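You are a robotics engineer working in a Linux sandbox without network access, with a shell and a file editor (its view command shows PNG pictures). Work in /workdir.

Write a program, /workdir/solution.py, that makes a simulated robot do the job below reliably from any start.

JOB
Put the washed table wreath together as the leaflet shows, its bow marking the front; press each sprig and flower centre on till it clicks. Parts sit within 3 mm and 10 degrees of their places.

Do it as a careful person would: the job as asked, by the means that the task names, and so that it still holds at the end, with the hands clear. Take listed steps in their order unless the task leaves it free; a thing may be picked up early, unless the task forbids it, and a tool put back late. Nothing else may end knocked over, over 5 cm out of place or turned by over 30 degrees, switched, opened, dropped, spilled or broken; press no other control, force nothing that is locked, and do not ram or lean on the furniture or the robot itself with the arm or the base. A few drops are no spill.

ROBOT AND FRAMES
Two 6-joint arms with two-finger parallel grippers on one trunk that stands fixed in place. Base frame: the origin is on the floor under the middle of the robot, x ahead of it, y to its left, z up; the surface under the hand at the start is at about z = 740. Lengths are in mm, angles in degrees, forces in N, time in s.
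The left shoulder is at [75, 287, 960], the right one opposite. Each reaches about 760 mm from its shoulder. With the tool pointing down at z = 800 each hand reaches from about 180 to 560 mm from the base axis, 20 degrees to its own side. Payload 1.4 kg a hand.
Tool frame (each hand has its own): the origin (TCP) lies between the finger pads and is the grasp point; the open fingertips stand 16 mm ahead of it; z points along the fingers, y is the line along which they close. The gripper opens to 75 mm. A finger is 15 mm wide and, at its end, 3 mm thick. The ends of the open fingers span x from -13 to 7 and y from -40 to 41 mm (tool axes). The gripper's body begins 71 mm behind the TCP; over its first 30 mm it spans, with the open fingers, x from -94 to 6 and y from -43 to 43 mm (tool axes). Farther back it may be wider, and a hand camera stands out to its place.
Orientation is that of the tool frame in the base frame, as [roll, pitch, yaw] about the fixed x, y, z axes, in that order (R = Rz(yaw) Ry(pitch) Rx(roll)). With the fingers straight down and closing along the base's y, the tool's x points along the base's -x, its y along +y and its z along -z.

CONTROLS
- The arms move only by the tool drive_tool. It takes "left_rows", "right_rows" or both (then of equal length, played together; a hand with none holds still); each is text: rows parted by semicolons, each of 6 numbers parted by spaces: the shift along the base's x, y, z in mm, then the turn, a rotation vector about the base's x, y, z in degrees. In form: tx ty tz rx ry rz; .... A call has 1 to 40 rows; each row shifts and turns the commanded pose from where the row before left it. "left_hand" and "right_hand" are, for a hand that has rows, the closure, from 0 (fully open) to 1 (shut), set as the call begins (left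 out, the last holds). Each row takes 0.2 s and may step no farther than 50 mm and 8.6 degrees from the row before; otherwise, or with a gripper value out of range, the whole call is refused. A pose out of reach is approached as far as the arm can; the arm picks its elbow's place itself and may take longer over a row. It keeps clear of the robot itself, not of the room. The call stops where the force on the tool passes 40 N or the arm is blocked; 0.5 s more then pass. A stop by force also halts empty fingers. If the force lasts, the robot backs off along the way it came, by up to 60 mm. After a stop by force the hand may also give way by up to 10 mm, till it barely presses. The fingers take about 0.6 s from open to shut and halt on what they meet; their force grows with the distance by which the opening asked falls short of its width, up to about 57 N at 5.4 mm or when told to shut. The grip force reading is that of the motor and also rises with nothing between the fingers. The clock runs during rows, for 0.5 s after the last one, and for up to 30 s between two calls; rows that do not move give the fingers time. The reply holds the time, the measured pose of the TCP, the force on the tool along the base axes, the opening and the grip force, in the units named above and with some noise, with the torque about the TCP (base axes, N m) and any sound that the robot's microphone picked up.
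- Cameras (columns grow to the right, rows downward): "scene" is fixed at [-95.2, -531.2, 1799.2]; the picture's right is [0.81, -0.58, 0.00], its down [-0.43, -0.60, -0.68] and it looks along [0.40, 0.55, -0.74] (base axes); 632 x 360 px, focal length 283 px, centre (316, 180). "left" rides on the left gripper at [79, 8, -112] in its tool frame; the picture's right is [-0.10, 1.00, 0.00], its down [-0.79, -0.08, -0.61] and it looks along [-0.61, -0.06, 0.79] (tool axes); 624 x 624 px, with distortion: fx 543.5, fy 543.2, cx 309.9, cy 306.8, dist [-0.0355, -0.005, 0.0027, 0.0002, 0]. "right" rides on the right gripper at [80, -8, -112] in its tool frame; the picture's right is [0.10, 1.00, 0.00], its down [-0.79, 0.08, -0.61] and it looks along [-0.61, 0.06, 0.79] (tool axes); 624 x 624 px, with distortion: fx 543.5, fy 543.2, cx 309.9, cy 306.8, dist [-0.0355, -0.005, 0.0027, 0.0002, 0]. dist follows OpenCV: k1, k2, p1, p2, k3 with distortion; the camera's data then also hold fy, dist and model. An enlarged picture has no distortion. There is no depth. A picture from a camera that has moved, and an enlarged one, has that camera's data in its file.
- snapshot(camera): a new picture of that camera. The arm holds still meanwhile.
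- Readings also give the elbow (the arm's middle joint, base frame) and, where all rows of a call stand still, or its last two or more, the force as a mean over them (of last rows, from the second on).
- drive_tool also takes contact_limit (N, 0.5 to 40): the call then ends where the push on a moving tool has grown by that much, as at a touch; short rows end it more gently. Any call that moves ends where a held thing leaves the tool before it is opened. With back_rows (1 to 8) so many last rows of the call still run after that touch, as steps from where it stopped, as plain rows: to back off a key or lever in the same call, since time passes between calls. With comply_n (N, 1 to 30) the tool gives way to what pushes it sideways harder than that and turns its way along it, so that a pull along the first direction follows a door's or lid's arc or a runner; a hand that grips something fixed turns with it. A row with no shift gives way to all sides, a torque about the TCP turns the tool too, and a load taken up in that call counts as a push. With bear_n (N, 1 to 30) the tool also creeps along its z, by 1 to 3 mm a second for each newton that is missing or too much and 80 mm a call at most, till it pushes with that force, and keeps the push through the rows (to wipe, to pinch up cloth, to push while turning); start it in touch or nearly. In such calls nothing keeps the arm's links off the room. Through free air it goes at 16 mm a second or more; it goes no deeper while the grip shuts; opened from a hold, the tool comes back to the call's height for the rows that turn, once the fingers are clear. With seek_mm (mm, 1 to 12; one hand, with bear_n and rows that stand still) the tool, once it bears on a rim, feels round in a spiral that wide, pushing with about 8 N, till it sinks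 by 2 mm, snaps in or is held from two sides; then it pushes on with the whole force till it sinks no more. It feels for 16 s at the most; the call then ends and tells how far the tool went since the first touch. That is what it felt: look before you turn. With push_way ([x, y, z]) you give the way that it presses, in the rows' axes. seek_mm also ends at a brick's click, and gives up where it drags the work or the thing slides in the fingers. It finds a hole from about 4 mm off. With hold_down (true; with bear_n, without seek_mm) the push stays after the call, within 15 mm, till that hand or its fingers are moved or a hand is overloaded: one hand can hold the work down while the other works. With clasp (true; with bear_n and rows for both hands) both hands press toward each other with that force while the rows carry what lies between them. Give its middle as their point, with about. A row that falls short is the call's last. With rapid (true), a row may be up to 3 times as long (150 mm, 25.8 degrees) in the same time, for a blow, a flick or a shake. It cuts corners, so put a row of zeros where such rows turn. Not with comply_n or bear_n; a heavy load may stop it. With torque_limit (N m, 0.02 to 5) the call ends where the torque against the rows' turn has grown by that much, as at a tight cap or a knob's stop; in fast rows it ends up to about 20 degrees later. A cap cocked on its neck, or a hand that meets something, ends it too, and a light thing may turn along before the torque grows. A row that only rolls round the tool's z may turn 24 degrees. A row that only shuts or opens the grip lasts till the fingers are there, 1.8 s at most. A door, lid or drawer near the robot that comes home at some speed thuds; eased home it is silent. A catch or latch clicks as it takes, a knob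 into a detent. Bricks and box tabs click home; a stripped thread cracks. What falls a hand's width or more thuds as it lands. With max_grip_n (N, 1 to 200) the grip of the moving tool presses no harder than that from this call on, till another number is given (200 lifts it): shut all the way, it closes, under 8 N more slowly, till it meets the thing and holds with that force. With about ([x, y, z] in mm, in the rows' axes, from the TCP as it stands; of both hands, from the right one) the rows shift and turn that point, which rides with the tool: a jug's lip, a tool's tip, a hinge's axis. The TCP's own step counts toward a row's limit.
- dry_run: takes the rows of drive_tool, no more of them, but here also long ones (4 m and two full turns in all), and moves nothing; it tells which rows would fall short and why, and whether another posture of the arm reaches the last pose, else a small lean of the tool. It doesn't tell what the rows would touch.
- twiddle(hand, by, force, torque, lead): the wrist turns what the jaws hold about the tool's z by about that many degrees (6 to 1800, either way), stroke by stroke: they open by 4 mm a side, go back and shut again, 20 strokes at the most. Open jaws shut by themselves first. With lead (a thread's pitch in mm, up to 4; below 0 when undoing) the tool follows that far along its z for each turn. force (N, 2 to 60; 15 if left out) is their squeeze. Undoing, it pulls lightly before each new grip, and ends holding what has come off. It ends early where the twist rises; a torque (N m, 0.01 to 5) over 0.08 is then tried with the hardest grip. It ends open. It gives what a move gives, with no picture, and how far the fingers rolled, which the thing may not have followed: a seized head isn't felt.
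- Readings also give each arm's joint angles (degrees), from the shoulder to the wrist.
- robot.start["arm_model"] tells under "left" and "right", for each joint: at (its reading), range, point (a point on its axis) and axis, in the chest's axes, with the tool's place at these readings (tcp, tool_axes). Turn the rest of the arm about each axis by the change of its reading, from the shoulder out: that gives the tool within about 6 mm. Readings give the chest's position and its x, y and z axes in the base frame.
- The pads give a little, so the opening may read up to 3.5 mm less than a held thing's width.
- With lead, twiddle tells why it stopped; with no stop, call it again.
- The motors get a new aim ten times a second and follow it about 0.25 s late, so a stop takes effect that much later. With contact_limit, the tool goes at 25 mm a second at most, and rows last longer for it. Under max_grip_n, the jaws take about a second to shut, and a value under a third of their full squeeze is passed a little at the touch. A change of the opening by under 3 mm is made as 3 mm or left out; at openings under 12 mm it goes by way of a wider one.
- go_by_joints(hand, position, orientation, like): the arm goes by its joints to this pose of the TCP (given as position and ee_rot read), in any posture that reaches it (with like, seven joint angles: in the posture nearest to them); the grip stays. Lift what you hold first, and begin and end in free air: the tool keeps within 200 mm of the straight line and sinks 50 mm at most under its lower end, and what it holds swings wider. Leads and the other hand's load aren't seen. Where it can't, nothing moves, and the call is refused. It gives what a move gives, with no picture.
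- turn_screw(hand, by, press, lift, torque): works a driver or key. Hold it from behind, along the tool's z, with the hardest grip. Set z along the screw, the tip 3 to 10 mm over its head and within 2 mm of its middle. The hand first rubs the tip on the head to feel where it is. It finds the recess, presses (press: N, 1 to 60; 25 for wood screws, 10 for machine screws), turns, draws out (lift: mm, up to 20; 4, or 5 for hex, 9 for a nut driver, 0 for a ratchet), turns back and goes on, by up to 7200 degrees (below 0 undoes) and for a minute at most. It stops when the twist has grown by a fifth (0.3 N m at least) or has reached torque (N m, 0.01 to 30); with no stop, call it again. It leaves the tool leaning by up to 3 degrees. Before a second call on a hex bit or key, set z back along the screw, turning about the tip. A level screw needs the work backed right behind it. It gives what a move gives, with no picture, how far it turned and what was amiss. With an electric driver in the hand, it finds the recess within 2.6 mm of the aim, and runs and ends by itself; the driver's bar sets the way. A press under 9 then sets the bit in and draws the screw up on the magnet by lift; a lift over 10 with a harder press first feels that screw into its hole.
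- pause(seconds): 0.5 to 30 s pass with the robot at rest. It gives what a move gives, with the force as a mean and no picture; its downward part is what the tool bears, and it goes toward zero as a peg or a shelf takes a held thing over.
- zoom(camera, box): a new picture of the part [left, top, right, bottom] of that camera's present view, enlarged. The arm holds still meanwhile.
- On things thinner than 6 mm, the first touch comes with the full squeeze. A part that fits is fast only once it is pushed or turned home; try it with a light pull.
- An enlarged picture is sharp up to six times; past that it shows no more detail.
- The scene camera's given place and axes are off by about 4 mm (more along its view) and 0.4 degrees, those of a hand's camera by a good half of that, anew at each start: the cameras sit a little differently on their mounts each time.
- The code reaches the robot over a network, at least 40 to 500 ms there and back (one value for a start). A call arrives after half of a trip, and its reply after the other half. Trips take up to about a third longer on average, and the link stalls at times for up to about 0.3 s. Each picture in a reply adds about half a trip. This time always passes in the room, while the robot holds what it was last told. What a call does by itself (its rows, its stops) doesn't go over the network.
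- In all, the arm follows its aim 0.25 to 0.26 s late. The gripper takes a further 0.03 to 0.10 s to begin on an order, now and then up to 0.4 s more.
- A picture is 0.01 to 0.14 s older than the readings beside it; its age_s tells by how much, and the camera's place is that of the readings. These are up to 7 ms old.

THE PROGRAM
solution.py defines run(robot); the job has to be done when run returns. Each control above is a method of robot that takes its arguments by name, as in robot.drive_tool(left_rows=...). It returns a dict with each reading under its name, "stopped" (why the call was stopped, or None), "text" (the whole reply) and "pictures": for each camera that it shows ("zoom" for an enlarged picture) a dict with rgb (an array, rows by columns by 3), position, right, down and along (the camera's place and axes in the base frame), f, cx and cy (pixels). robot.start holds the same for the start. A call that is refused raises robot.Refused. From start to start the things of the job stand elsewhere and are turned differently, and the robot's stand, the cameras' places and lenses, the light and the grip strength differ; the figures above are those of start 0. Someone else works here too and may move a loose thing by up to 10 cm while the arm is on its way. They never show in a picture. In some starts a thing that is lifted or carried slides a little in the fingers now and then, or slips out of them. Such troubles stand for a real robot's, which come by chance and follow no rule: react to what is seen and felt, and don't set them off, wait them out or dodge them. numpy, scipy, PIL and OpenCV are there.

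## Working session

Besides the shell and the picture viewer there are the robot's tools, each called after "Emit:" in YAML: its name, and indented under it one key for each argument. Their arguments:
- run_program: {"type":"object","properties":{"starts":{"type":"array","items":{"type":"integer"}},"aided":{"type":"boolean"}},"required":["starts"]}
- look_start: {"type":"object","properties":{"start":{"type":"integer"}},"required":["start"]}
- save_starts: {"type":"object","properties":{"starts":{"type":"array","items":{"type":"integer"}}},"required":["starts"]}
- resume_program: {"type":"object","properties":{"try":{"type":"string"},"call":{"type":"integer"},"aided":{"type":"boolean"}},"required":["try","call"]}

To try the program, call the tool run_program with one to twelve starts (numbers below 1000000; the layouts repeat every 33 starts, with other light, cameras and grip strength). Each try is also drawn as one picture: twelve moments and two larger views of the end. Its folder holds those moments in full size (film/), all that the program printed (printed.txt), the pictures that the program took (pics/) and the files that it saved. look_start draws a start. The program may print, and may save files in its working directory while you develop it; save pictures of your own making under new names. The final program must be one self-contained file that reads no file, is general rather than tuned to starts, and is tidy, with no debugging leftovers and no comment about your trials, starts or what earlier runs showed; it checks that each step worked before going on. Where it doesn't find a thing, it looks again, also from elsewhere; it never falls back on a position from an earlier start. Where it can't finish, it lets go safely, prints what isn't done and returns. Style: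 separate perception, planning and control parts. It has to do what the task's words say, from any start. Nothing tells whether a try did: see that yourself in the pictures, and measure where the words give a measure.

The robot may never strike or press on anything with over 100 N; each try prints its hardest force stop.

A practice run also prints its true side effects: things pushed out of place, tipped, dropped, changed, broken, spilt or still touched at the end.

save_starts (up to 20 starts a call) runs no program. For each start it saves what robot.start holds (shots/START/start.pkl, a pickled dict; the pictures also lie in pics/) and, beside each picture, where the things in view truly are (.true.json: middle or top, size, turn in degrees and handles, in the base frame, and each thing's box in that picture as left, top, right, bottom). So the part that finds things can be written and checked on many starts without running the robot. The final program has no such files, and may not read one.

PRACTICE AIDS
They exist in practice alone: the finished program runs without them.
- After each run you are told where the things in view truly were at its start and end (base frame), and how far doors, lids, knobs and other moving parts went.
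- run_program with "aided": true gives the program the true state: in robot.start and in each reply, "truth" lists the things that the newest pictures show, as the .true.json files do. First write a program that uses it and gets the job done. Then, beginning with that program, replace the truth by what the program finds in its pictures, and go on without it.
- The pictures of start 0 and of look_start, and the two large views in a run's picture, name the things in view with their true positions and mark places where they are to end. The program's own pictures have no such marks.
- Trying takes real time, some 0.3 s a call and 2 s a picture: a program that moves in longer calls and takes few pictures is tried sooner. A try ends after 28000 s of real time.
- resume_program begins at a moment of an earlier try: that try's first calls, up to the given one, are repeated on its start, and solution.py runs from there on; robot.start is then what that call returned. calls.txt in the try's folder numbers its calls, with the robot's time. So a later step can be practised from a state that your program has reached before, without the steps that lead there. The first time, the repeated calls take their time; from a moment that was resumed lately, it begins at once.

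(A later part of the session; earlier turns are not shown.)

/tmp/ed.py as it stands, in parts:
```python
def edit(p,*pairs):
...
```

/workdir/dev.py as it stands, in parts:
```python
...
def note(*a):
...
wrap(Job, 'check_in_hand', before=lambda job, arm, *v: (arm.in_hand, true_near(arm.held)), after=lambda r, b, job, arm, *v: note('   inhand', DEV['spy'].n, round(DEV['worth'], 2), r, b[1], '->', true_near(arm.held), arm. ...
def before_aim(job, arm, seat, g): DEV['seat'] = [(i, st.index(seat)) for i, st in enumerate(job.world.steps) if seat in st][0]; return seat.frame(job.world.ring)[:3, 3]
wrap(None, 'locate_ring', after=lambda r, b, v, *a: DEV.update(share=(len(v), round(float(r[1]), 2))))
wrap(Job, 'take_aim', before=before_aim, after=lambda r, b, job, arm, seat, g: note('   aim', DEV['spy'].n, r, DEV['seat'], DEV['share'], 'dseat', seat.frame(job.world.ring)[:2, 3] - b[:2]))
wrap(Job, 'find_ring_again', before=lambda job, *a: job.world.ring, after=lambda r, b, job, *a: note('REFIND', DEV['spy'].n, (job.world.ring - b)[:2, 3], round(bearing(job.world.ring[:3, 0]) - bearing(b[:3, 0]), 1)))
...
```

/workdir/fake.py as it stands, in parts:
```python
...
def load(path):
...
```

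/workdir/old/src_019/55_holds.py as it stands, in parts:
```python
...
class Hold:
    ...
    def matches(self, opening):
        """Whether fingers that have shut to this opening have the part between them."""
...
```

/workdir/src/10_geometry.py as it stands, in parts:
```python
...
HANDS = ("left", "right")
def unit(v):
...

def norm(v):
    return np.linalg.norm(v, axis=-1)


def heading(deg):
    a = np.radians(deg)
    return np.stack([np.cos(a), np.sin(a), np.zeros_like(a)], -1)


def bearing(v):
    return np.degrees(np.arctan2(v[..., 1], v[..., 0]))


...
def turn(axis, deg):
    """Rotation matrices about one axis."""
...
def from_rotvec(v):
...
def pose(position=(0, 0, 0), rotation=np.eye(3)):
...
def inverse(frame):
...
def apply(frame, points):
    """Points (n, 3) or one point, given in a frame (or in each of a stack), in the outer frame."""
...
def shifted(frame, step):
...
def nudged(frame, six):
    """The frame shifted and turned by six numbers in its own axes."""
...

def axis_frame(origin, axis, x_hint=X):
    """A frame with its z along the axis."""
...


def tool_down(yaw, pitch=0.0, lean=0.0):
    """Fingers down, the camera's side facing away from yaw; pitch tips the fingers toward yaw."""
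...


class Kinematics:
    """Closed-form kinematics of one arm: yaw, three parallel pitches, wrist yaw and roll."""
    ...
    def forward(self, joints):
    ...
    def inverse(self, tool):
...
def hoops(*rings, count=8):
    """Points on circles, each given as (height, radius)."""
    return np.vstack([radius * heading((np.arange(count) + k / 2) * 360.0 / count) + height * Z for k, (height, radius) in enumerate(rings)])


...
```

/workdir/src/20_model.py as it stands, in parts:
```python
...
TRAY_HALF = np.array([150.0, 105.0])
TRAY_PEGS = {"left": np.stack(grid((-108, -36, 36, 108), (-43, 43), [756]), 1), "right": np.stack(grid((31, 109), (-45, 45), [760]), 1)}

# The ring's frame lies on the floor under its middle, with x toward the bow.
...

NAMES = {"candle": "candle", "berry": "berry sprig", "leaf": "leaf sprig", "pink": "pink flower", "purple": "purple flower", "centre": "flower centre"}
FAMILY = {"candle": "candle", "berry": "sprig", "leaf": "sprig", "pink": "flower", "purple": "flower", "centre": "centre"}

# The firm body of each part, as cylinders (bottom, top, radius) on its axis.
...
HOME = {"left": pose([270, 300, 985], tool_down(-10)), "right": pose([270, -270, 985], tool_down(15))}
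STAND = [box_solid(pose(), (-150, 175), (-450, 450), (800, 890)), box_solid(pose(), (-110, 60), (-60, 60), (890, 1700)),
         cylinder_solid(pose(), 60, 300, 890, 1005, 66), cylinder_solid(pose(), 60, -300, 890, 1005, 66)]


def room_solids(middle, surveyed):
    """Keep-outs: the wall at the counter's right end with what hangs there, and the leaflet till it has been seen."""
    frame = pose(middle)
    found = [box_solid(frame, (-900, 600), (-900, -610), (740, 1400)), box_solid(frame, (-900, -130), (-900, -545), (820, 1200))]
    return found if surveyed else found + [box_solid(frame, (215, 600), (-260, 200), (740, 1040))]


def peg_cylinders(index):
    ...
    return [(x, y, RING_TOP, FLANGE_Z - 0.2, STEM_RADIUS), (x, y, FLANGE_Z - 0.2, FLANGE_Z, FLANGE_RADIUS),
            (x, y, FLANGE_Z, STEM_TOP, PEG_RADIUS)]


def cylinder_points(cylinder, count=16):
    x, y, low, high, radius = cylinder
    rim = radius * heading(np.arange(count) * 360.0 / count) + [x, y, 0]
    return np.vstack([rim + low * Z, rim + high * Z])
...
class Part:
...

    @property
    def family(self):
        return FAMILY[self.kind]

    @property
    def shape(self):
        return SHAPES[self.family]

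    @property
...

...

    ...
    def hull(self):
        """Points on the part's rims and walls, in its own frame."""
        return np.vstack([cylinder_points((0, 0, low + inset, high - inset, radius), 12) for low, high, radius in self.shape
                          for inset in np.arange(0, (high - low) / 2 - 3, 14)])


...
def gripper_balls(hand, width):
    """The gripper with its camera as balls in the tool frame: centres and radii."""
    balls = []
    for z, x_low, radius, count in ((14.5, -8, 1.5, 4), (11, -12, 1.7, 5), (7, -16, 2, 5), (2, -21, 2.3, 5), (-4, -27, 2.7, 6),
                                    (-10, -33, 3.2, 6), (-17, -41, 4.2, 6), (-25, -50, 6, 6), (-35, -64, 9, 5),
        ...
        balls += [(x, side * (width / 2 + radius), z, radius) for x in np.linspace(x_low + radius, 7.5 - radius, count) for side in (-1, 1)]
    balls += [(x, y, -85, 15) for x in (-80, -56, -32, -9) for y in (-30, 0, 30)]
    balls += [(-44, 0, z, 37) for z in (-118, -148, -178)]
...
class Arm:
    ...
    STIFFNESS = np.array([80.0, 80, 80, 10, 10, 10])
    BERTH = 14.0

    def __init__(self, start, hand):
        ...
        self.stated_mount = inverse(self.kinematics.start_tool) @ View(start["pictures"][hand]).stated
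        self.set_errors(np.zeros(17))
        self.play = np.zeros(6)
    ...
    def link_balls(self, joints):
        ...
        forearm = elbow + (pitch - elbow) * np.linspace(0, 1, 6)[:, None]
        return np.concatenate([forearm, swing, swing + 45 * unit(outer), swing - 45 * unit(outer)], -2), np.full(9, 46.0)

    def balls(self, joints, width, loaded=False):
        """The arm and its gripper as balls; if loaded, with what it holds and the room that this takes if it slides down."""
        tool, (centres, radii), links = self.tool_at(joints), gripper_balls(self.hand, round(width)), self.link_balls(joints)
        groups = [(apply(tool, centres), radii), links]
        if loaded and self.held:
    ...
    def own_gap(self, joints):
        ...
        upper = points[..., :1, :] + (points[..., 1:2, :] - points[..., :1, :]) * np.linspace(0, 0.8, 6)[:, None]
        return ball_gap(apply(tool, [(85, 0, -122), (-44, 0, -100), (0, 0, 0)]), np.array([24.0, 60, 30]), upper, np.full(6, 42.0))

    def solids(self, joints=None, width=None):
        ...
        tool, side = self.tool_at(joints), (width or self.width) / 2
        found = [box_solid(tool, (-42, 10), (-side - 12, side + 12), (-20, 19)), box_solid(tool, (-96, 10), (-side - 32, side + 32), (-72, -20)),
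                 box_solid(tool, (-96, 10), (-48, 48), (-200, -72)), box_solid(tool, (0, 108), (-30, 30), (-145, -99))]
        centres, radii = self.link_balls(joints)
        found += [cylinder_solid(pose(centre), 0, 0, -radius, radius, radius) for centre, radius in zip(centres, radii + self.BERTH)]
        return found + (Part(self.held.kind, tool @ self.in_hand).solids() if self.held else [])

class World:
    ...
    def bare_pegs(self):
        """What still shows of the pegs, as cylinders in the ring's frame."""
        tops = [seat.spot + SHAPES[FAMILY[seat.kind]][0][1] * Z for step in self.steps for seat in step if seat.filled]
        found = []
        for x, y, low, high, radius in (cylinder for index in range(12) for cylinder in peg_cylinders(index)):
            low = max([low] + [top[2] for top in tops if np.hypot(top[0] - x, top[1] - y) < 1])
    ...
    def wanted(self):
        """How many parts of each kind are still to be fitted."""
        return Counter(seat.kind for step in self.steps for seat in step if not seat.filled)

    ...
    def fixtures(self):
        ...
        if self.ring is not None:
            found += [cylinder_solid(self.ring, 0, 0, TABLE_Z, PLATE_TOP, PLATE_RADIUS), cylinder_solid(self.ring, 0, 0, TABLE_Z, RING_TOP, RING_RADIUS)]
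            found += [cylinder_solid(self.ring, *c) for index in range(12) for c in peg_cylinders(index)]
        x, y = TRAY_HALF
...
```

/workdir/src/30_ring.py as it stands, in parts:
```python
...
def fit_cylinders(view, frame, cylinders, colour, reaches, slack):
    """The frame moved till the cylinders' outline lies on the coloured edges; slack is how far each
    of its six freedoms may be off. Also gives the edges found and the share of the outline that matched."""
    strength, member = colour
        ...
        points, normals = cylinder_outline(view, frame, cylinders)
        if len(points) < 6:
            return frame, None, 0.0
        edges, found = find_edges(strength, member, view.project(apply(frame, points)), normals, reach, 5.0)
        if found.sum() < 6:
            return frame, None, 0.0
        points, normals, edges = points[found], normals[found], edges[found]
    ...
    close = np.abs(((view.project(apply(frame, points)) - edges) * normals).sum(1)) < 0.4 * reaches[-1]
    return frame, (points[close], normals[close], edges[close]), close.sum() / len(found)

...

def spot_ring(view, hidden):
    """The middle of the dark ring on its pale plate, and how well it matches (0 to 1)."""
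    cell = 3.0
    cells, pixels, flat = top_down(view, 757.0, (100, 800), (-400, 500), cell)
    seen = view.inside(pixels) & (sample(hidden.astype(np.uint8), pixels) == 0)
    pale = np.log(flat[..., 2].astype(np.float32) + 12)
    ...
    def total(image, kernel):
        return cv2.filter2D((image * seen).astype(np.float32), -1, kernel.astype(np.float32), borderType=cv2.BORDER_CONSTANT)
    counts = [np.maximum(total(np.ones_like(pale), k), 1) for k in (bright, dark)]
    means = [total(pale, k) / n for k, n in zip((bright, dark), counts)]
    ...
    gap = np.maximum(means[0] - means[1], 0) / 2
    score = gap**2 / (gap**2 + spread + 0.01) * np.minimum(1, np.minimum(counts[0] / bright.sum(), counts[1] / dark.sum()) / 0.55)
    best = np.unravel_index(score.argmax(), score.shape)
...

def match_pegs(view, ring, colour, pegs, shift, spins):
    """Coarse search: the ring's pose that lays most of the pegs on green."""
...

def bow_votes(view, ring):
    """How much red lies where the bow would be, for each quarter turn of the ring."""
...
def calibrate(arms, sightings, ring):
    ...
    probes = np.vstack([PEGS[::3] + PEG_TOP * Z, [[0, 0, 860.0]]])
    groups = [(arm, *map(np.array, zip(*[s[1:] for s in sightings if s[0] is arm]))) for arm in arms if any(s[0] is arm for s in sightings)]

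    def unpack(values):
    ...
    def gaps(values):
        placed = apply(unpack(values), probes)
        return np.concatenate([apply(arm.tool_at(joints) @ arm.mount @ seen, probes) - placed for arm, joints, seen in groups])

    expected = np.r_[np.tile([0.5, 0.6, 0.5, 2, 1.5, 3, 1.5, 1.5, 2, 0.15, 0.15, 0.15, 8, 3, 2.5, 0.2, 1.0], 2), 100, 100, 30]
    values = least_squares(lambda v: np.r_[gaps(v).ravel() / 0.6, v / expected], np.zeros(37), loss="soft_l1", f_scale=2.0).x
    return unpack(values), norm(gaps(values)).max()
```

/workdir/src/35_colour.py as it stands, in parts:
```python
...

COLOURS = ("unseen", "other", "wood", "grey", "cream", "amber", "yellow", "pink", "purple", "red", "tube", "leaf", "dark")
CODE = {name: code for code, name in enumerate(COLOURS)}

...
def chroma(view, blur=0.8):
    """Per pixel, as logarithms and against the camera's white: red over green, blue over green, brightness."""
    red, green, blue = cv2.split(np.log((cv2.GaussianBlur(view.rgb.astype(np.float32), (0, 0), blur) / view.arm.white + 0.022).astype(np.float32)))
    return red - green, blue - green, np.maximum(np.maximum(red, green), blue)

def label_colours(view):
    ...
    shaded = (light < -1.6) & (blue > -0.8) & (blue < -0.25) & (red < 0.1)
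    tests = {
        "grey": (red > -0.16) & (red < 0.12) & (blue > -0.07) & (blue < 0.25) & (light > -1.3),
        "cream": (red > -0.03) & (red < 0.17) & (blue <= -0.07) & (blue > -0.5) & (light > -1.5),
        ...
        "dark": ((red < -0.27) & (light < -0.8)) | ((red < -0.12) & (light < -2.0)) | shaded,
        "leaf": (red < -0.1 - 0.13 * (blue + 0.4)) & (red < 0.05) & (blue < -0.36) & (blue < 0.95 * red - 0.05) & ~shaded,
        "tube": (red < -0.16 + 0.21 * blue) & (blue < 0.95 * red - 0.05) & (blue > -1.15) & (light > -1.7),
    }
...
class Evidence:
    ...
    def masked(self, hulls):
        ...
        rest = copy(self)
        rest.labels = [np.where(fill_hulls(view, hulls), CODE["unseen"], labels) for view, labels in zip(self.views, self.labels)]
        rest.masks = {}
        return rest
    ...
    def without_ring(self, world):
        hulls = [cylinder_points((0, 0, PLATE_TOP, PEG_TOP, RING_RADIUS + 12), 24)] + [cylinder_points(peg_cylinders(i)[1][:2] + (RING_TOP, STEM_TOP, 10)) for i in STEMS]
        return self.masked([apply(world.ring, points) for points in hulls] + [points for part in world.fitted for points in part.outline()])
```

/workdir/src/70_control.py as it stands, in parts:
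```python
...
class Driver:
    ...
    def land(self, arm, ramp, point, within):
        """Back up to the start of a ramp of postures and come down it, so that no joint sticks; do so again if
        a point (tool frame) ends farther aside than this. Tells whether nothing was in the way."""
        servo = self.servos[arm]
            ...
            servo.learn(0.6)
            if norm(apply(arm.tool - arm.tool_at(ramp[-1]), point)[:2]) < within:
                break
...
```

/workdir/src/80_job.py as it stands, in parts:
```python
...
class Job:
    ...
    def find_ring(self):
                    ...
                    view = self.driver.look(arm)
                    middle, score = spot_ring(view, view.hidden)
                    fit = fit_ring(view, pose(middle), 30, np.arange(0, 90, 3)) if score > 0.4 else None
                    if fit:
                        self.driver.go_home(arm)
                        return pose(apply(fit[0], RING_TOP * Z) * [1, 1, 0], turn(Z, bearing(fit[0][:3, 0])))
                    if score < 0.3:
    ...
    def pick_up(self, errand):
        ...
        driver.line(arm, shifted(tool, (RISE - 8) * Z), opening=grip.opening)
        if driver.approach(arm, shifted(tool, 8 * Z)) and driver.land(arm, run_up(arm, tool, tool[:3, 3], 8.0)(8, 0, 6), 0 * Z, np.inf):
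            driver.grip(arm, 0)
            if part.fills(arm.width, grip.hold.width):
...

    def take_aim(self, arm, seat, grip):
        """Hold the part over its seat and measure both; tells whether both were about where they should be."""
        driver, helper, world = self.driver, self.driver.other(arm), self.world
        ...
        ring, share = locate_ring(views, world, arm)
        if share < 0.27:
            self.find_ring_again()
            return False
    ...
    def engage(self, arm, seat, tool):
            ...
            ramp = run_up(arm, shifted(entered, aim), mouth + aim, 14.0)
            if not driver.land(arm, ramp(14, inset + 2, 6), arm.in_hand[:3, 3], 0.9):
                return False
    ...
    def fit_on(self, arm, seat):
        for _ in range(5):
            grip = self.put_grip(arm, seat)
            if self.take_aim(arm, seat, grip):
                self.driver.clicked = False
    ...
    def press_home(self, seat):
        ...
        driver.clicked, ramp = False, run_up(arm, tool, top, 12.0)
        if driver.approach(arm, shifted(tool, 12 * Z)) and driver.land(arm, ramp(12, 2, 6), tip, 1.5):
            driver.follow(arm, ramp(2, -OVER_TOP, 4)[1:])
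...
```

```bash
cd /workdir && cat > /tmp/le.py <<'EOF'
import sys, glob, pickle, re
sys.path.insert(0,'/workdir')
import numpy as np
src=''.join(open(f).read() for f in sorted(glob.glob('/workdir/src/*.py')))
exec(src)
np.set_printoptions(precision=1,suppress=True,linewidth=200)
rows=[]
for d in sorted(glob.glob('runs/02[1-3]_start*')):
    try: L=pickle.load(open(d+'/log.pkl','rb'))
    except Exception as e: continue
    K={h:Kinematics(L['start'],h) for h in HANDS}
    calls={n:r for n,name,r in L['calls']}
    errs={n:(h,e) for n,h,e in L['errs']}
    kind=None
    for line in L['notes']:
        if line.startswith('ERRAND'): kind=line.split()[3]; er=line
        m=re.match(r'\s+pick (\d+) (True|False)',line)
        if m:
            n=int(m[1]); ok=m[2]=='True'
            k=n-2 if ok else n-4
            if k not in errs: print(d,n,ok,'?'); continue
            h,e=errs[k]; r=calls[k]
            T=pose(r[h+'_position'],Rotation.from_euler('xyz',r[h+'_ee_rot'],degrees=True).as_matrix())
            j=K[h].inverse(T); W=K[h].forward(j+e)
            dv=T[:3,3]-W[:3,3]
            rows.append((norm(dv),dv[2],ok,kind,d[5:],n,dv,r[h+'_force']))
    del L
rows.sort(key=lambda r:-r[0])
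print(len(rows), np.percentile([r[0] for r in rows],[50,90,99]))
for r in rows[:14]: print(round(r[0],1),*r[2:])
print([ (round(r[0],1),)+r[2:6] for r in rows if not r[2]])
EOF
python3 /tmp/le.py
```

```text
runs/021_start14 266 False ?
runs/021_start19 187 False ?
runs/021_start20 178 False ?
runs/021_start20 249 False ?
runs/022_start48 255 False ?
runs/022_start49 643 False ?
runs/022_start55 239 False ?
runs/022_start69 447 False ?
runs/023_start106 412 False ?
runs/023_start108 188 False ?
runs/023_start109 299 False ?
659 [1.6 3.3 5.3]
7.3 True leaf 021_start12 806 [-5.8  0.  -4.4] [-5.1, -2.0, 0.5]
6.9 True leaf 021_start12 634 [ 3.5 -1.1  5.8] [-1.3, 4.6, 2.0]
6.7 True leaf 022_start69 401 [2.2 0.6 6.3] [2.5, 1.9, 0.5]
6.2 True berry 022_start51 201 [ 1.9 -0.7  5.9] [0.3, 0.2, 1.3]
5.6 True berry 022_start53 345 [ 2.  -0.7  5.2] [-14.9, -1.4, 2.2]
5.4 True leaf 021_start69 428 [2.5 0.2 4.8] [-1.7, 0.0, 1.5]
5.4 True pink 022_start69 596 [ 1.3 -0.5  5.2] [-1.2, 1.5, 1.7]
5.3 True centre 021_start16 922 [ 3.  -1.5  4.1] [-3.3, 4.1, 1.3]
5.1 False centre 023_start102 846 [-5.  -0.8  0.3] [-1.6, 1.9, -1.4]
5.1 True leaf 022_start69 458 [2.1 0.1 4.6] [-5.0, -1.7, 1.0]
5.0 True centre 021_start16 835 [ 0.8 -1.   4.9] [3.1, -5.4, 0.6]
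5.0 True candle 021_start19 79 [-3.8 -0.4 -3.2] [-2.4, 0.2, 0.2]
4.9 True candle 021_start69 78 [ 1.7 -1.7  4.2] [0.2, -0.4, 0.9]
4.8 True leaf 021_start16 546 [1.2 1.8 4.3] [-11.3, -4.1, 2.5]
[(np.float64(5.1), False, 'centre', '023_start102', 846), (np.float64(4.7), False, 'centre', '023_start107', 776), (np.float64(4.3), False, 'pink', '022_start69', 587), (np.float64(3.8), False, 'purple', '022_start53', 697)]
```

```bash
cd /workdir && grep -n -B3 -A8 "pick 776" runs/023_start107/notes.txt | cut -c1-400; grep -h -B2 -A3 "pick .* False" runs/023_start102/notes.txt runs/022_start69/notes.txt runs/022_start53/notes.txt | cut -c1-220; python3 - <<'EOF'
import pickle,numpy as np
np.set_printoptions(precision=1,suppress=True,linewidth=200)
L=pickle.load(open('/workdir/runs/023_start107/log.pkl','rb'))
errs={n:(h,e) for n,h,e in L['errs']}
for n,name,r in L['calls']:
    if 767<=n<=776:
        h='right' if n not in errs else errs[n][0]
        print(n,name,h,r.get(h+'_position'),r.get(h+'_ee_rot'),r.get(h+'_force'),r.get(h+'_width'),r.get('stopped'),errs.get(n,[0,''])[1])
EOF
```

```text
140-ERRAND 765 t1796 centre [ 698.3 -247.   748.7] up r h9p45a16 c7 o33 [] r c13 
141-   look True [ 1.3 -0.2 -0.2] est-true [-0.  -0.6  0.5] tilt 0
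142-      ! call 773 ['run_errand', 'pick_up', 'grip'] {'stopped in row 1 (right hand)': 'the force on the tool passed its limit at 40 N (the readings are from after the stop); the commanded pose is now the measured one'}
143:   pick 776 False w 75.1 False
144-ERRAND 776 t1821 centre [ 699.6 -247.2  748.5] up r h6p45a16 c6 o33 [] r c15 
145-   look False [17.1  0.6 -0.4] est-true [ 0.1 -1.   0.1] tilt 0
146-ERRAND 780 t1833 centre [ 716.7 -246.6  748.1] up r h6p45a16 c10 o33 [] r c15 
147-   look True [ 0.6  0.5 -1.5] est-true [ 0.7 -0.5 -1.4] tilt 0
148-   pick 789 True w 16.7 [-0.3  0.   1.2]
149-   inhand 797 0.73 True est-true [-0.3 -0.6 -1.1] tilt 0 -> est-true [-0.3 -0.3  3.3] tilt 0 [-2.9  0.2 -3.2] 2.6
150-   aim 797 True (4, 1) (3, 0.55) dseat [-0.3 -0.6]
151-   engage 801 True [0.5 0.2 13.0]f1 [0.0 0.0 4.5]f0 [0.2 0.0 3.5]f3
ERRAND 841 t1932 centre [ 443.9 -240.3  751.4] up l h6p45a16 c7 o33 [] l c15 
   look True [ 2.1 -6.4  0.5] est-true [-1.5 -4.8 -0.1] tilt 0
   pick 846 False w 75.0 False
ERRAND 846 t1946 centre [ 582.3 -304.1  747.6] up r h4p10a16 c1 o33 [] r c1 STAGE
   look True [ 5.3 -0.3 -1. ] est-true [-0.9 -1.5 -1.4] tilt 0
   pick 856 True w 16.3 [3.8 0.  2.8]
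--
ERRAND 441 t930 leaf [631.2 426.6 759.9] ly l h49p120a8 c9 o41 ['h22p150a8', 'h49p0a8'] l c3 
   look True [ 2.3  0.8 -1. ] est-true [ 5.3  0.8 -0. ] tilt 90
   pick 447 False w 74.8 False
ERRAND 447 t945 leaf [633.6 427.4 759. ] ly l h36p120a13L30 c7 o62 [] l c7 STAGE
   look True [ 2.4  0.2 -0.8] est-true [ 7.7  1.  -0.8] tilt 90
   pick 458 True w 32.4 [7.3 0.  2.3]
--
ERRAND 581 t1246 pink [ 395.9 -230.1  753. ] up l h0p38a16 c4 o63 [] l c7 
   look True [-0.9 -6.1 -3.3] est-true [-2.4 -4.8  1.7] tilt 0
   pick 587 False w 75.0 False
ERRAND 587 t1263 pink [ 394.9 -236.2  749.7] up l h4p45a16 c9 o63 [] l c11 
   look True [-0.6  1.7 -0.9] est-true [-3.  -3.1  0.8] tilt 0
   pick 596 True w 43.0 [2.8 0.  2. ]
--
ERRAND 691 t1512 purple [ 367.3 -294.9  753. ] up l h0p45a16 c9 o57 [] l c8 
   look True [-5.2 -3.3 -3.9] est-true [-0.9 -2.4  1.1] tilt 0
   pick 697 False w 74.9 False
ERRAND 697 t1531 purple [ 362.1 -298.2  749.1] up r h2p0a16 c3 o63 [] r c3 STAGE
   XX 702 close_look Moved a purple part is no longer where it was seen
REFIND 712 [0. 0.] 0.0
767 snapshot right None None None None None 
768 drive_tool right [697.8, -248.0, 827.4] [178.7, 47.1, 179.7] [4.4, 0.5, 0.0] 75.1 None [-0.  -0.3 -0.1 -0.1  0.2 -0.1]
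769 snapshot right None None None None None 
770 drive_tool right [699.3, -248.6, 825.1] [178.7, 47.5, 179.7] [-7.7, -0.2, 2.0] 32.6 None [-0.   0.4 -0.4 -0.1  0.2 -0.1]
771 drive_tool right [701.0, -249.4, 780.2] [178.6, 47.9, 179.5] [-1.7, 0.4, 1.8] 32.6 None [ 0.1  0.3 -0.2  0.2  0.2 -0.1]
772 drive_tool right [701.9, -248.6, 774.8] [178.9, 48.2, 179.9] [3.2, 1.3, 0.0] 32.6 None [-0.   0.5 -0.2  0.2  0.1  0.1]
773 drive_tool right [706.8, -247.2, 784.5] [178.7, 49.4, 179.8] [2.9, 0.0, 0.3] 0.0 stopped in row 1 (right hand): the force on the tool passed its limit at 40 N (the readings are from after the stop); the commanded pose is now the measured one 
774 drive_tool right [704.7, -246.9, 780.4] [178.8, 49.1, 179.9] [-0.3, 0.0, 0.5] 32.9 None 
775 drive_tool right [702.2, -248.0, 836.1] [178.9, 48.5, 179.9] [0.6, -0.6, -3.8] 32.9 None [-0.1  0.6 -0.6  0.9  0.   0.1]
776 drive_tool right [702.2, -247.3, 837.1] [178.8, 48.4, 180.0] [4.0, 0.4, -1.3] 75.1 None 
```

```bash
cd /workdir && cp -r src old/src_023 && python3 - <<'EOF'
exec(open('/tmp/ed.py').read())
edit('src/70_control.py',
 ('''        a point (tool frame) ends farther aside than this. Tells whether nothing was in the way."""''',
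  '''        a point (tool frame) isn't within these mm along x, y and z. Tells whether nothing was in the way."""'''),
 ("if norm(apply(arm.tool - arm.tool_at(ramp[-1]), point)[:2]) < within:", "if norm(apply(arm.tool - arm.tool_at(ramp[-1]), point) / within) < 1:"))
edit('src/80_job.py',
 ('''        if driver.approach(arm, shifted(tool, 8 * Z)) and driver.land(arm, run_up(arm, tool, tool[:3, 3], 8.0)(8, 0, 6), 0 * Z, np.inf):
''','''        ramp = run_up(arm, tool, tool[:3, 3], 8.0)
        if driver.approach(arm, shifted(tool, 8 * Z)) and driver.land(arm, ramp(8, 0, 6), 0 * Z, (6, 6, 3.8)):
'''),
 ("arm.in_hand[:3, 3], 0.9):", "arm.in_hand[:3, 3], (0.9, 0.9, np.inf)):"),
 ("ramp(12, 2, 6), tip, 1.5):", "ramp(12, 2, 6), tip, (1.5, 1.5, np.inf)):"),
 ('''    def take_aim(self, arm, seat, grip):
        """Hold the part over its seat and measure both; tells whether both were about where they should be."""''',
  '''    def take_aim(self, arm, seat, grip, least_share):
        """Hold the part over its seat and measure both; tells whether both were about where they should be.
        The ring is, if at least this share of its pegs' outline matches."""'''),
 ('''        if share < 0.27:
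            self.find_ring_again()''','''        if share < least_share:
            self.find_ring_again(4.0)'''),
 ('''        for _ in range(5):
            grip = self.put_grip(arm, seat)
            if self.take_aim(arm, seat, grip):''','''        for least_share in (0.27, 0.27, 0.18, 0.18, 0.12):
            grip = self.put_grip(arm, seat)
            if self.take_aim(arm, seat, grip, least_share):'''))
edit('dev.py', ("def before_aim(job, arm, seat, g):","def before_aim(job, arm, seat, g, *a):"), ("after=lambda r, b, job, arm, seat, g: note('   aim'","after=lambda r, b, job, arm, seat, g, *a: note('   aim'"))
EOF
awk 'length>120{c[FILENAME]++} END{for(k in c)print k,c[k]}' src/*.py | sort; cat /tmp/ed.py; grep -h "REFIND" runs/02[0-3]*/notes.txt | head -40
```

```text
src/10_geometry.py 1
src/20_model.py 14
src/30_ring.py 11
src/35_colour.py 6
src/40_parts.py 24
src/45_aim.py 12
src/50_routes.py 10
src/55_holds.py 33
src/70_control.py 3
src/80_job.py 10
def edit(p,*pairs):
    p='/workdir/'+p; s=open(p).read()
    for a,b in pairs:
        if isinstance(a,tuple):
            i=s.index(a[0]); j=s.index(a[1],i) if a[1] else len(s); s=s[:i]+b+s[j:]
        else:
            assert s.count(a)==1,(p,a,s.count(a)); s=s.replace(a,b)
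    open(p,'w').write(s)
REFIND 86 [-25.  -45.7] -1.6
REFIND 94 [14.8 52.8] 0.1
REFIND 273 [0. 0.] 0.0
REFIND 712 [0. 0.] 0.0
REFIND 618 [0. 0.] 0.0
```

```bash
cd /workdir && cp -r src old/src_pre_tidy && python3 - <<'EOF'
exec(open('/tmp/ed.py').read())
edit('src/10_geometry.py',
 ('''    return np.vstack([radius * heading((np.arange(count) + k / 2) * 360.0 / count) + height * Z for k, (height, radius) in enumerate(rings)])''',
  '''    return np.vstack([radius * heading((np.arange(count) + k / 2) * 360.0 / count) + height * Z
                      for k, (height, radius) in enumerate(rings)])'''),
 ('''def norm(v):
    return np.linalg.norm(v, axis=-1)


def heading(deg):
''','''def norm(v):
    return np.linalg.norm(v, axis=-1)


def heading(deg):
    """Level unit vectors at these angles from x."""
'''),
 ('''def bearing(v):
''','''def bearing(v):
    """The angle from x at which a vector points, as seen from above."""
'''),
 (('def axis_frame(', 'def tool_down('), ''))
edit('src/20_model.py',
 ('''TRAY_PEGS = {"left": np.stack(grid((-108, -36, 36, 108), (-43, 43), [756]), 1), "right": np.stack(grid((31, 109), (-45, 45), [760]), 1)}''',
  '''TRAY_PEGS = {"left": np.stack(grid((-108, -36, 36, 108), (-43, 43), [756]), 1),
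             "right": np.stack(grid((31, 109), (-45, 45), [760]), 1)}'''),
 ('''"pink": "pink flower", "purple": "purple flower", "centre": "flower centre"}''', '''"pink": "pink flower",
         "purple": "purple flower", "centre": "flower centre"}'''),
 ('''"pink": "flower", "purple": "flower", "centre": "centre"}''','''"pink": "flower",
          "purple": "flower", "centre": "centre"}'''),
 ('''STAND = [box_solid(pose(), (-150, 175), (-450, 450), (800, 890)), box_solid(pose(), (-110, 60), (-60, 60), (890, 1700)),
         cylinder_solid(pose(), 60, 300, 890, 1005, 66), cylinder_solid(pose(), 60, -300, 890, 1005, 66)]''',
  '''STAND = [box_solid(pose(), (-150, 175), (-450, 450), (800, 890)),
         box_solid(pose(), (-110, 60), (-60, 60), (890, 1700)),
         cylinder_solid(pose(), 60, 300, 890, 1005, 66),
         cylinder_solid(pose(), 60, -300, 890, 1005, 66)]'''),
 ('''    """Keep-outs: the wall at the counter's right end with what hangs there, and the leaflet till it has been seen."""''',
  '''    """Keep-outs: the wall at the counter's right end with what hangs there, and the leaflet till it is seen."""'''),
 ('''    found = [box_solid(frame, (-900, 600), (-900, -610), (740, 1400)), box_solid(frame, (-900, -130), (-900, -545), (820, 1200))]''',
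  '''    found = [box_solid(frame, (-900, 600), (-900, -610), (740, 1400)),
             box_solid(frame, (-900, -130), (-900, -545), (820, 1200))]'''),
 ('''        return np.vstack([cylinder_points((0, 0, low + inset, high - inset, radius), 12) for low, high, radius in self.shape
                          for inset in np.arange(0, (high - low) / 2 - 3, 14)])''',
  '''        return np.vstack([cylinder_points((0, 0, low + inset, high - inset, radius), 12)
                          for low, high, radius in self.shape for inset in np.arange(0, (high - low) / 2 - 3, 14)])'''),
 (('''    balls = []
    for z, x_low''', '''    balls += [(x, y, -85, 15)'''),
  '''    finger_rows = ((14.5, -8, 1.5, 4), (11, -12, 1.7, 5), (7, -16, 2, 5), (2, -21, 2.3, 5), (-4, -27, 2.7, 6),
                   (-10, -33, 3.2, 6), (-17, -41, 4.2, 6), (-25, -50, 6, 6), (-35, -64, 9, 5), (-47, -84, 13, 5),
                   (-60, -88, 14, 5))
    balls = [(x, side * (width / 2 + radius), z, radius) for z, x_low, radius, count in finger_rows
             for x in np.linspace(x_low + radius, 7.5 - radius, count) for side in (-1, 1)]
'''),
 ('''        return np.concatenate([forearm, swing, swing + 45 * unit(outer), swing - 45 * unit(outer)], -2), np.full(9, 46.0)''',
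  '''        centres = np.concatenate([forearm, swing, swing + 45 * unit(outer), swing - 45 * unit(outer)], -2)
        return centres, np.full(9, 46.0)'''),
 ('''        """The arm and its gripper as balls; if loaded, with what it holds and the room that this takes if it slides down."""
        tool, (centres, radii), links = self.tool_at(joints), gripper_balls(self.hand, round(width)), self.link_balls(joints)
        groups = [(apply(tool, centres), radii), links]''',
  '''        """The arm and its gripper as balls; if loaded, with what it holds, and room for that to slide down."""
        tool, (centres, radii) = self.tool_at(joints), gripper_balls(self.hand, round(width))
        groups = [(apply(tool, centres), radii), self.link_balls(joints)]'''),
 ('''        return ball_gap(apply(tool, [(85, 0, -122), (-44, 0, -100), (0, 0, 0)]), np.array([24.0, 60, 30]), upper, np.full(6, 42.0))''',
  '''        hand = apply(tool, [(85, 0, -122), (-44, 0, -100), (0, 0, 0)])
        return ball_gap(hand, np.array([24.0, 60, 30]), upper, np.full(6, 42.0))'''),
 ('''        found = [box_solid(tool, (-42, 10), (-side - 12, side + 12), (-20, 19)), box_solid(tool, (-96, 10), (-side - 32, side + 32), (-72, -20)),
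                 box_solid(tool, (-96, 10), (-48, 48), (-200, -72)), box_solid(tool, (0, 108), (-30, 30), (-145, -99))]''',
  '''        found = [box_solid(tool, (-42, 10), (-side - 12, side + 12), (-20, 19)),
                 box_solid(tool, (-96, 10), (-side - 32, side + 32), (-72, -20)),
                 box_solid(tool, (-96, 10), (-48, 48), (-200, -72)),
                 box_solid(tool, (0, 108), (-30, 30), (-145, -99))]'''),
 ('''-radius, radius, radius) for centre, radius in zip(centres, radii + self.BERTH)]''','''-radius, radius, radius)
                  for centre, radius in zip(centres, radii + self.BERTH)]'''),
 ('''PLATE_TOP, PLATE_RADIUS), cylinder_solid(self.ring''','''PLATE_TOP, PLATE_RADIUS),
                      cylinder_solid(self.ring'''),
 ('''    @property
    def fitted(self):
        return [Part(seat.kind, seat.frame(self.ring)) for step in self.steps for seat in step if seat.filled]
''','''    @property
    def seats(self):
        return [seat for step in self.steps for seat in step]

    @property
    def fitted(self):
        return [Part(seat.kind, seat.frame(self.ring)) for seat in self.seats if seat.filled]
'''),
 ('''[0][1] * Z for step in self.steps for seat in step if seat.filled]''','''[0][1] * Z for seat in self.seats if seat.filled]'''),
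 ('''Counter(seat.kind for step in self.steps for seat in step if not seat.filled)''','''Counter(seat.kind for seat in self.seats if not seat.filled)'''),
)
edit('src/30_ring.py',
 ('''    """The middle of the dark ring on its pale plate, and how well it matches (0 to 1)."""''','''    """The middle of the dark ring on its pale plate, and how well it matches (0 to 1)."""'''),
 ('def spot_ring(view, hidden):','def spot_ring(view):'),
 ('(sample(hidden.astype(np.uint8), pixels) == 0)','(sample(view.hidden.astype(np.uint8), pixels) == 0)'),
 ('''-1, kernel.astype(np.float32), borderType=cv2.BORDER_CONSTANT)''','''-1, kernel.astype(np.float32),
                            borderType=cv2.BORDER_CONSTANT)'''),
 ('''    score = gap**2 / (gap**2 + spread + 0.01) * np.minimum(1, np.minimum(counts[0] / bright.sum(), counts[1] / dark.sum()) / 0.55)''',
  '''    shown = np.minimum(counts[0] / bright.sum(), counts[1] / dark.sum())
    score = gap**2 / (gap**2 + spread + 0.01) * np.minimum(1, shown / 0.55)'''),
 (('def match_pegs(', 'def bow_votes('), '''def match_pegs(view, ring, colour, shift, spins):
    """Coarse search: the ring's pose that lays most of the pegs on green, and not the spaces between them."""
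    points = np.array([(x, y, (low + high) / 2) for x, y, low, high, _ in ALL_PEGS])
    probes = np.vstack([points, PEGS @ turn(Z, 15).T + RING_TOP * Z])
    distance = cv2.distanceTransform((colour[1] == 0).astype(np.uint8), cv2.DIST_L2, 3)
    steps = np.arange(-shift, shift + 1, 3)
    offsets = np.stack(np.meshgrid(steps, steps), -1).reshape(-1, 2)
    toward = unit(view.eye - apply(ring, RING_TOP * Z))
    best = (np.inf,)
    for spin, nearer in product(spins, (-12, 0, 12)):
        trial = shifted(ring @ pose(rotation=turn(Z, spin)), nearer * toward)
        pixels = np.round(view.project(apply(trial, probes))[None] + offsets[:, None]).astype(int)
        seen = view.inside(pixels)
        pixels = np.clip(pixels, 0, view.size - 1)
        gaps = distance[pixels[..., 1], pixels[..., 0]]
        cost = (np.where(seen, np.minimum(gaps, 12), 9)[:, :len(points)].sum(1)
                + 6 * (seen & (gaps < 1))[:, len(points):].sum(1))
        if cost.min() < best[0]:
            best = (cost.min(), trial, offsets[cost.argmin()])
    _, trial, offset = best
    swing = view.pose @ pose(rotation=from_rotvec(np.degrees([-offset[1], offset[0], 0] / view.focal[0])))
    wanted = view.project(apply(trial, points)) + offset
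    trial = swing @ inverse(view.pose) @ trial @ pose(RING_TOP * Z)

    def misfit(six):
        return np.r_[(view.project(apply(nudged(trial, six), points - RING_TOP * Z)) - wanted).ravel(), 3 * six[3:5]]
    return nudged(trial, least_squares(misfit, np.zeros(6), method="lm").x) @ pose(-RING_TOP * Z)


def fit_ring(view, ring, shift=60, spins=range(-8, 9, 2)):
    """The ring's pose as this picture shows it, within so many pixels and these turns of the given one.
    None if it isn't seen well."""
    colour, slack = peg_colour(view), np.array([30, 30, 30, 8, 8, 8.0])
    ring = match_pegs(view, ring, colour, shift, spins)
    ring, matched, share = fit_cylinders(view, ring, ALL_PEGS, colour, (10, 6, 4, 3, 2.5), slack)
    return ring if share >= 0.5 and matched >= 150 else None


'''),
 ('''Also gives the edges found and the share of the outline that matched."""''','''Also gives the number and the share of the outline's points that matched."""'''),
 ('''        if len(points) < 6:
            return frame, None, 0.0''','''        if len(points) < 6:
            return frame, 0, 0.0'''),
 ('''        if found.sum() < 6:
            return frame, None, 0.0''','''        if found.sum() < 6:
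            return frame, 0, 0.0'''),
 ('''    return frame, (points[close], normals[close], edges[close]), close.sum() / len(found)''','''    return frame, close.sum(), close.sum() / len(found)'''),
 ('''    groups = [(arm, *map(np.array, zip(*[s[1:] for s in sightings if s[0] is arm]))) for arm in arms if any(s[0] is arm for s in sightings)]
''','''    by_arm = {arm: [sighting[1:] for sighting in sightings if sighting[0] is arm] for arm in arms}
    groups = [(arm, *map(np.array, zip(*own))) for arm, own in by_arm.items() if own]
'''),
 ('''@ seen, probes) - placed for arm, joints, seen in groups])''','''@ seen, probes) - placed
                               for arm, joints, seen in groups])'''),
 (('''    expected = np.r_[np.tile''','''    return unpack(values), norm'''), '''    expected = np.r_[Arm.USUAL_ERRORS, Arm.USUAL_ERRORS, 100, 100, 30]
    values = least_squares(lambda values: np.r_[gaps(values).ravel() / 0.6, values / expected], np.zeros(37),
                           loss="soft_l1", f_scale=2.0).x
'''),
)
edit('src/20_model.py',
 ('''    BERTH = 14.0
''','''    USUAL_ERRORS = np.array([0.5, 0.6, 0.5, 2, 1.5, 3, 1.5, 1.5, 2, 0.15, 0.15, 0.15, 8, 3, 2.5, 0.2, 1.0])
    BERTH = 14.0
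'''),
 ('self.set_errors(np.zeros(17))','self.set_errors(0 * self.USUAL_ERRORS)'),
 ('''            (x, y, FLANGE_Z, STEM_TOP, PEG_RADIUS)]

''','''            (x, y, FLANGE_Z, STEM_TOP, PEG_RADIUS)]


ALL_PEGS = [cylinder for index in range(len(PEGS)) for cylinder in peg_cylinders(index)]

'''),
 ('in (cylinder for index in range(12) for cylinder in peg_cylinders(index)):','in ALL_PEGS:'),
 ('[cylinder_solid(self.ring, *c) for index in range(12) for c in peg_cylinders(index)]','[cylinder_solid(self.ring, *cylinder) for cylinder in ALL_PEGS]'),
)
edit('src/35_colour.py',
 (('''    red, green, blue = cv2.split(np.log(''','''    return red - green'''), '''    balanced = cv2.GaussianBlur(view.rgb.astype(np.float32), (0, 0), blur) / view.arm.white
    red, green, blue = cv2.split(np.log((balanced + 0.022).astype(np.float32)))
'''),
 ('''        "leaf": (red < -0.1 - 0.13 * (blue + 0.4)) & (red < 0.05) & (blue < -0.36) & (blue < 0.95 * red - 0.05) & ~shaded,
        "tube": (red < -0.16 + 0.21 * blue) & (blue < 0.95 * red - 0.05) & (blue > -1.15) & (light > -1.7),''',
  '''        "leaf": warm & (red < -0.1 - 0.13 * (blue + 0.4)) & (red < 0.05) & (blue < -0.36) & ~shaded,
        "tube": warm & (red < -0.16 + 0.21 * blue) & (blue > -1.15) & (light > -1.7),'''),
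 ('''    tests = {
''','''    warm = blue < 0.95 * red - 0.05
    tests = {
'''),
 ('''COLOURS = ("unseen", "other", "wood", "grey", "cream", "amber", "yellow", "pink", "purple", "red", "tube", "leaf", "dark")''',
  '''COLOURS = ("unseen", "other", "wood", "grey", "cream", "amber", "yellow", "pink", "purple", "red",
           "tube", "leaf", "dark")'''),
 ('''CODE["unseen"], labels) for view, labels in zip(self.views, self.labels)]''','''CODE["unseen"], labels)
                       for view, labels in zip(self.views, self.labels)]'''),
 (('''        hulls = [cylinder_points((0, 0, PLATE_TOP''', None), '''        hulls = [cylinder_points((0, 0, PLATE_TOP, PEG_TOP, RING_RADIUS + 12), 24)]
        hulls += [cylinder_points((*PEGS[index, :2], RING_TOP, STEM_TOP, 10)) for index in STEMS]
        return self.masked([apply(world.ring, points) for points in hulls]).without(world.fitted)
'''),
)
edit('src/80_job.py',
 ('spot_ring(view, view.hidden)','spot_ring(view)'),
 ('''                    fit = fit_ring(view, pose(middle), 30, np.arange(0, 90, 3)) if score > 0.4 else None
                    if fit:
                        self.driver.go_home(arm)
                        return pose(apply(fit[0], RING_TOP * Z) * [1, 1, 0], turn(Z, bearing(fit[0][:3, 0])))''',
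  '''                    ring = fit_ring(view, pose(middle), 30, range(0, 90, 3)) if score > 0.4 else None
                    if ring is not None:
                        self.driver.go_home(arm)
                        return pose(apply(ring, RING_TOP * Z) * [1, 1, 0], turn(Z, bearing(ring[:3, 0])))'''),
)
EOF
grep -n "axis_frame" src/*.py dev.py /tmp/*.py | head -3; awk 'length>120{print FILENAME": "FNR": "length}' src/[123]*.py
```

```text
(no output)
```

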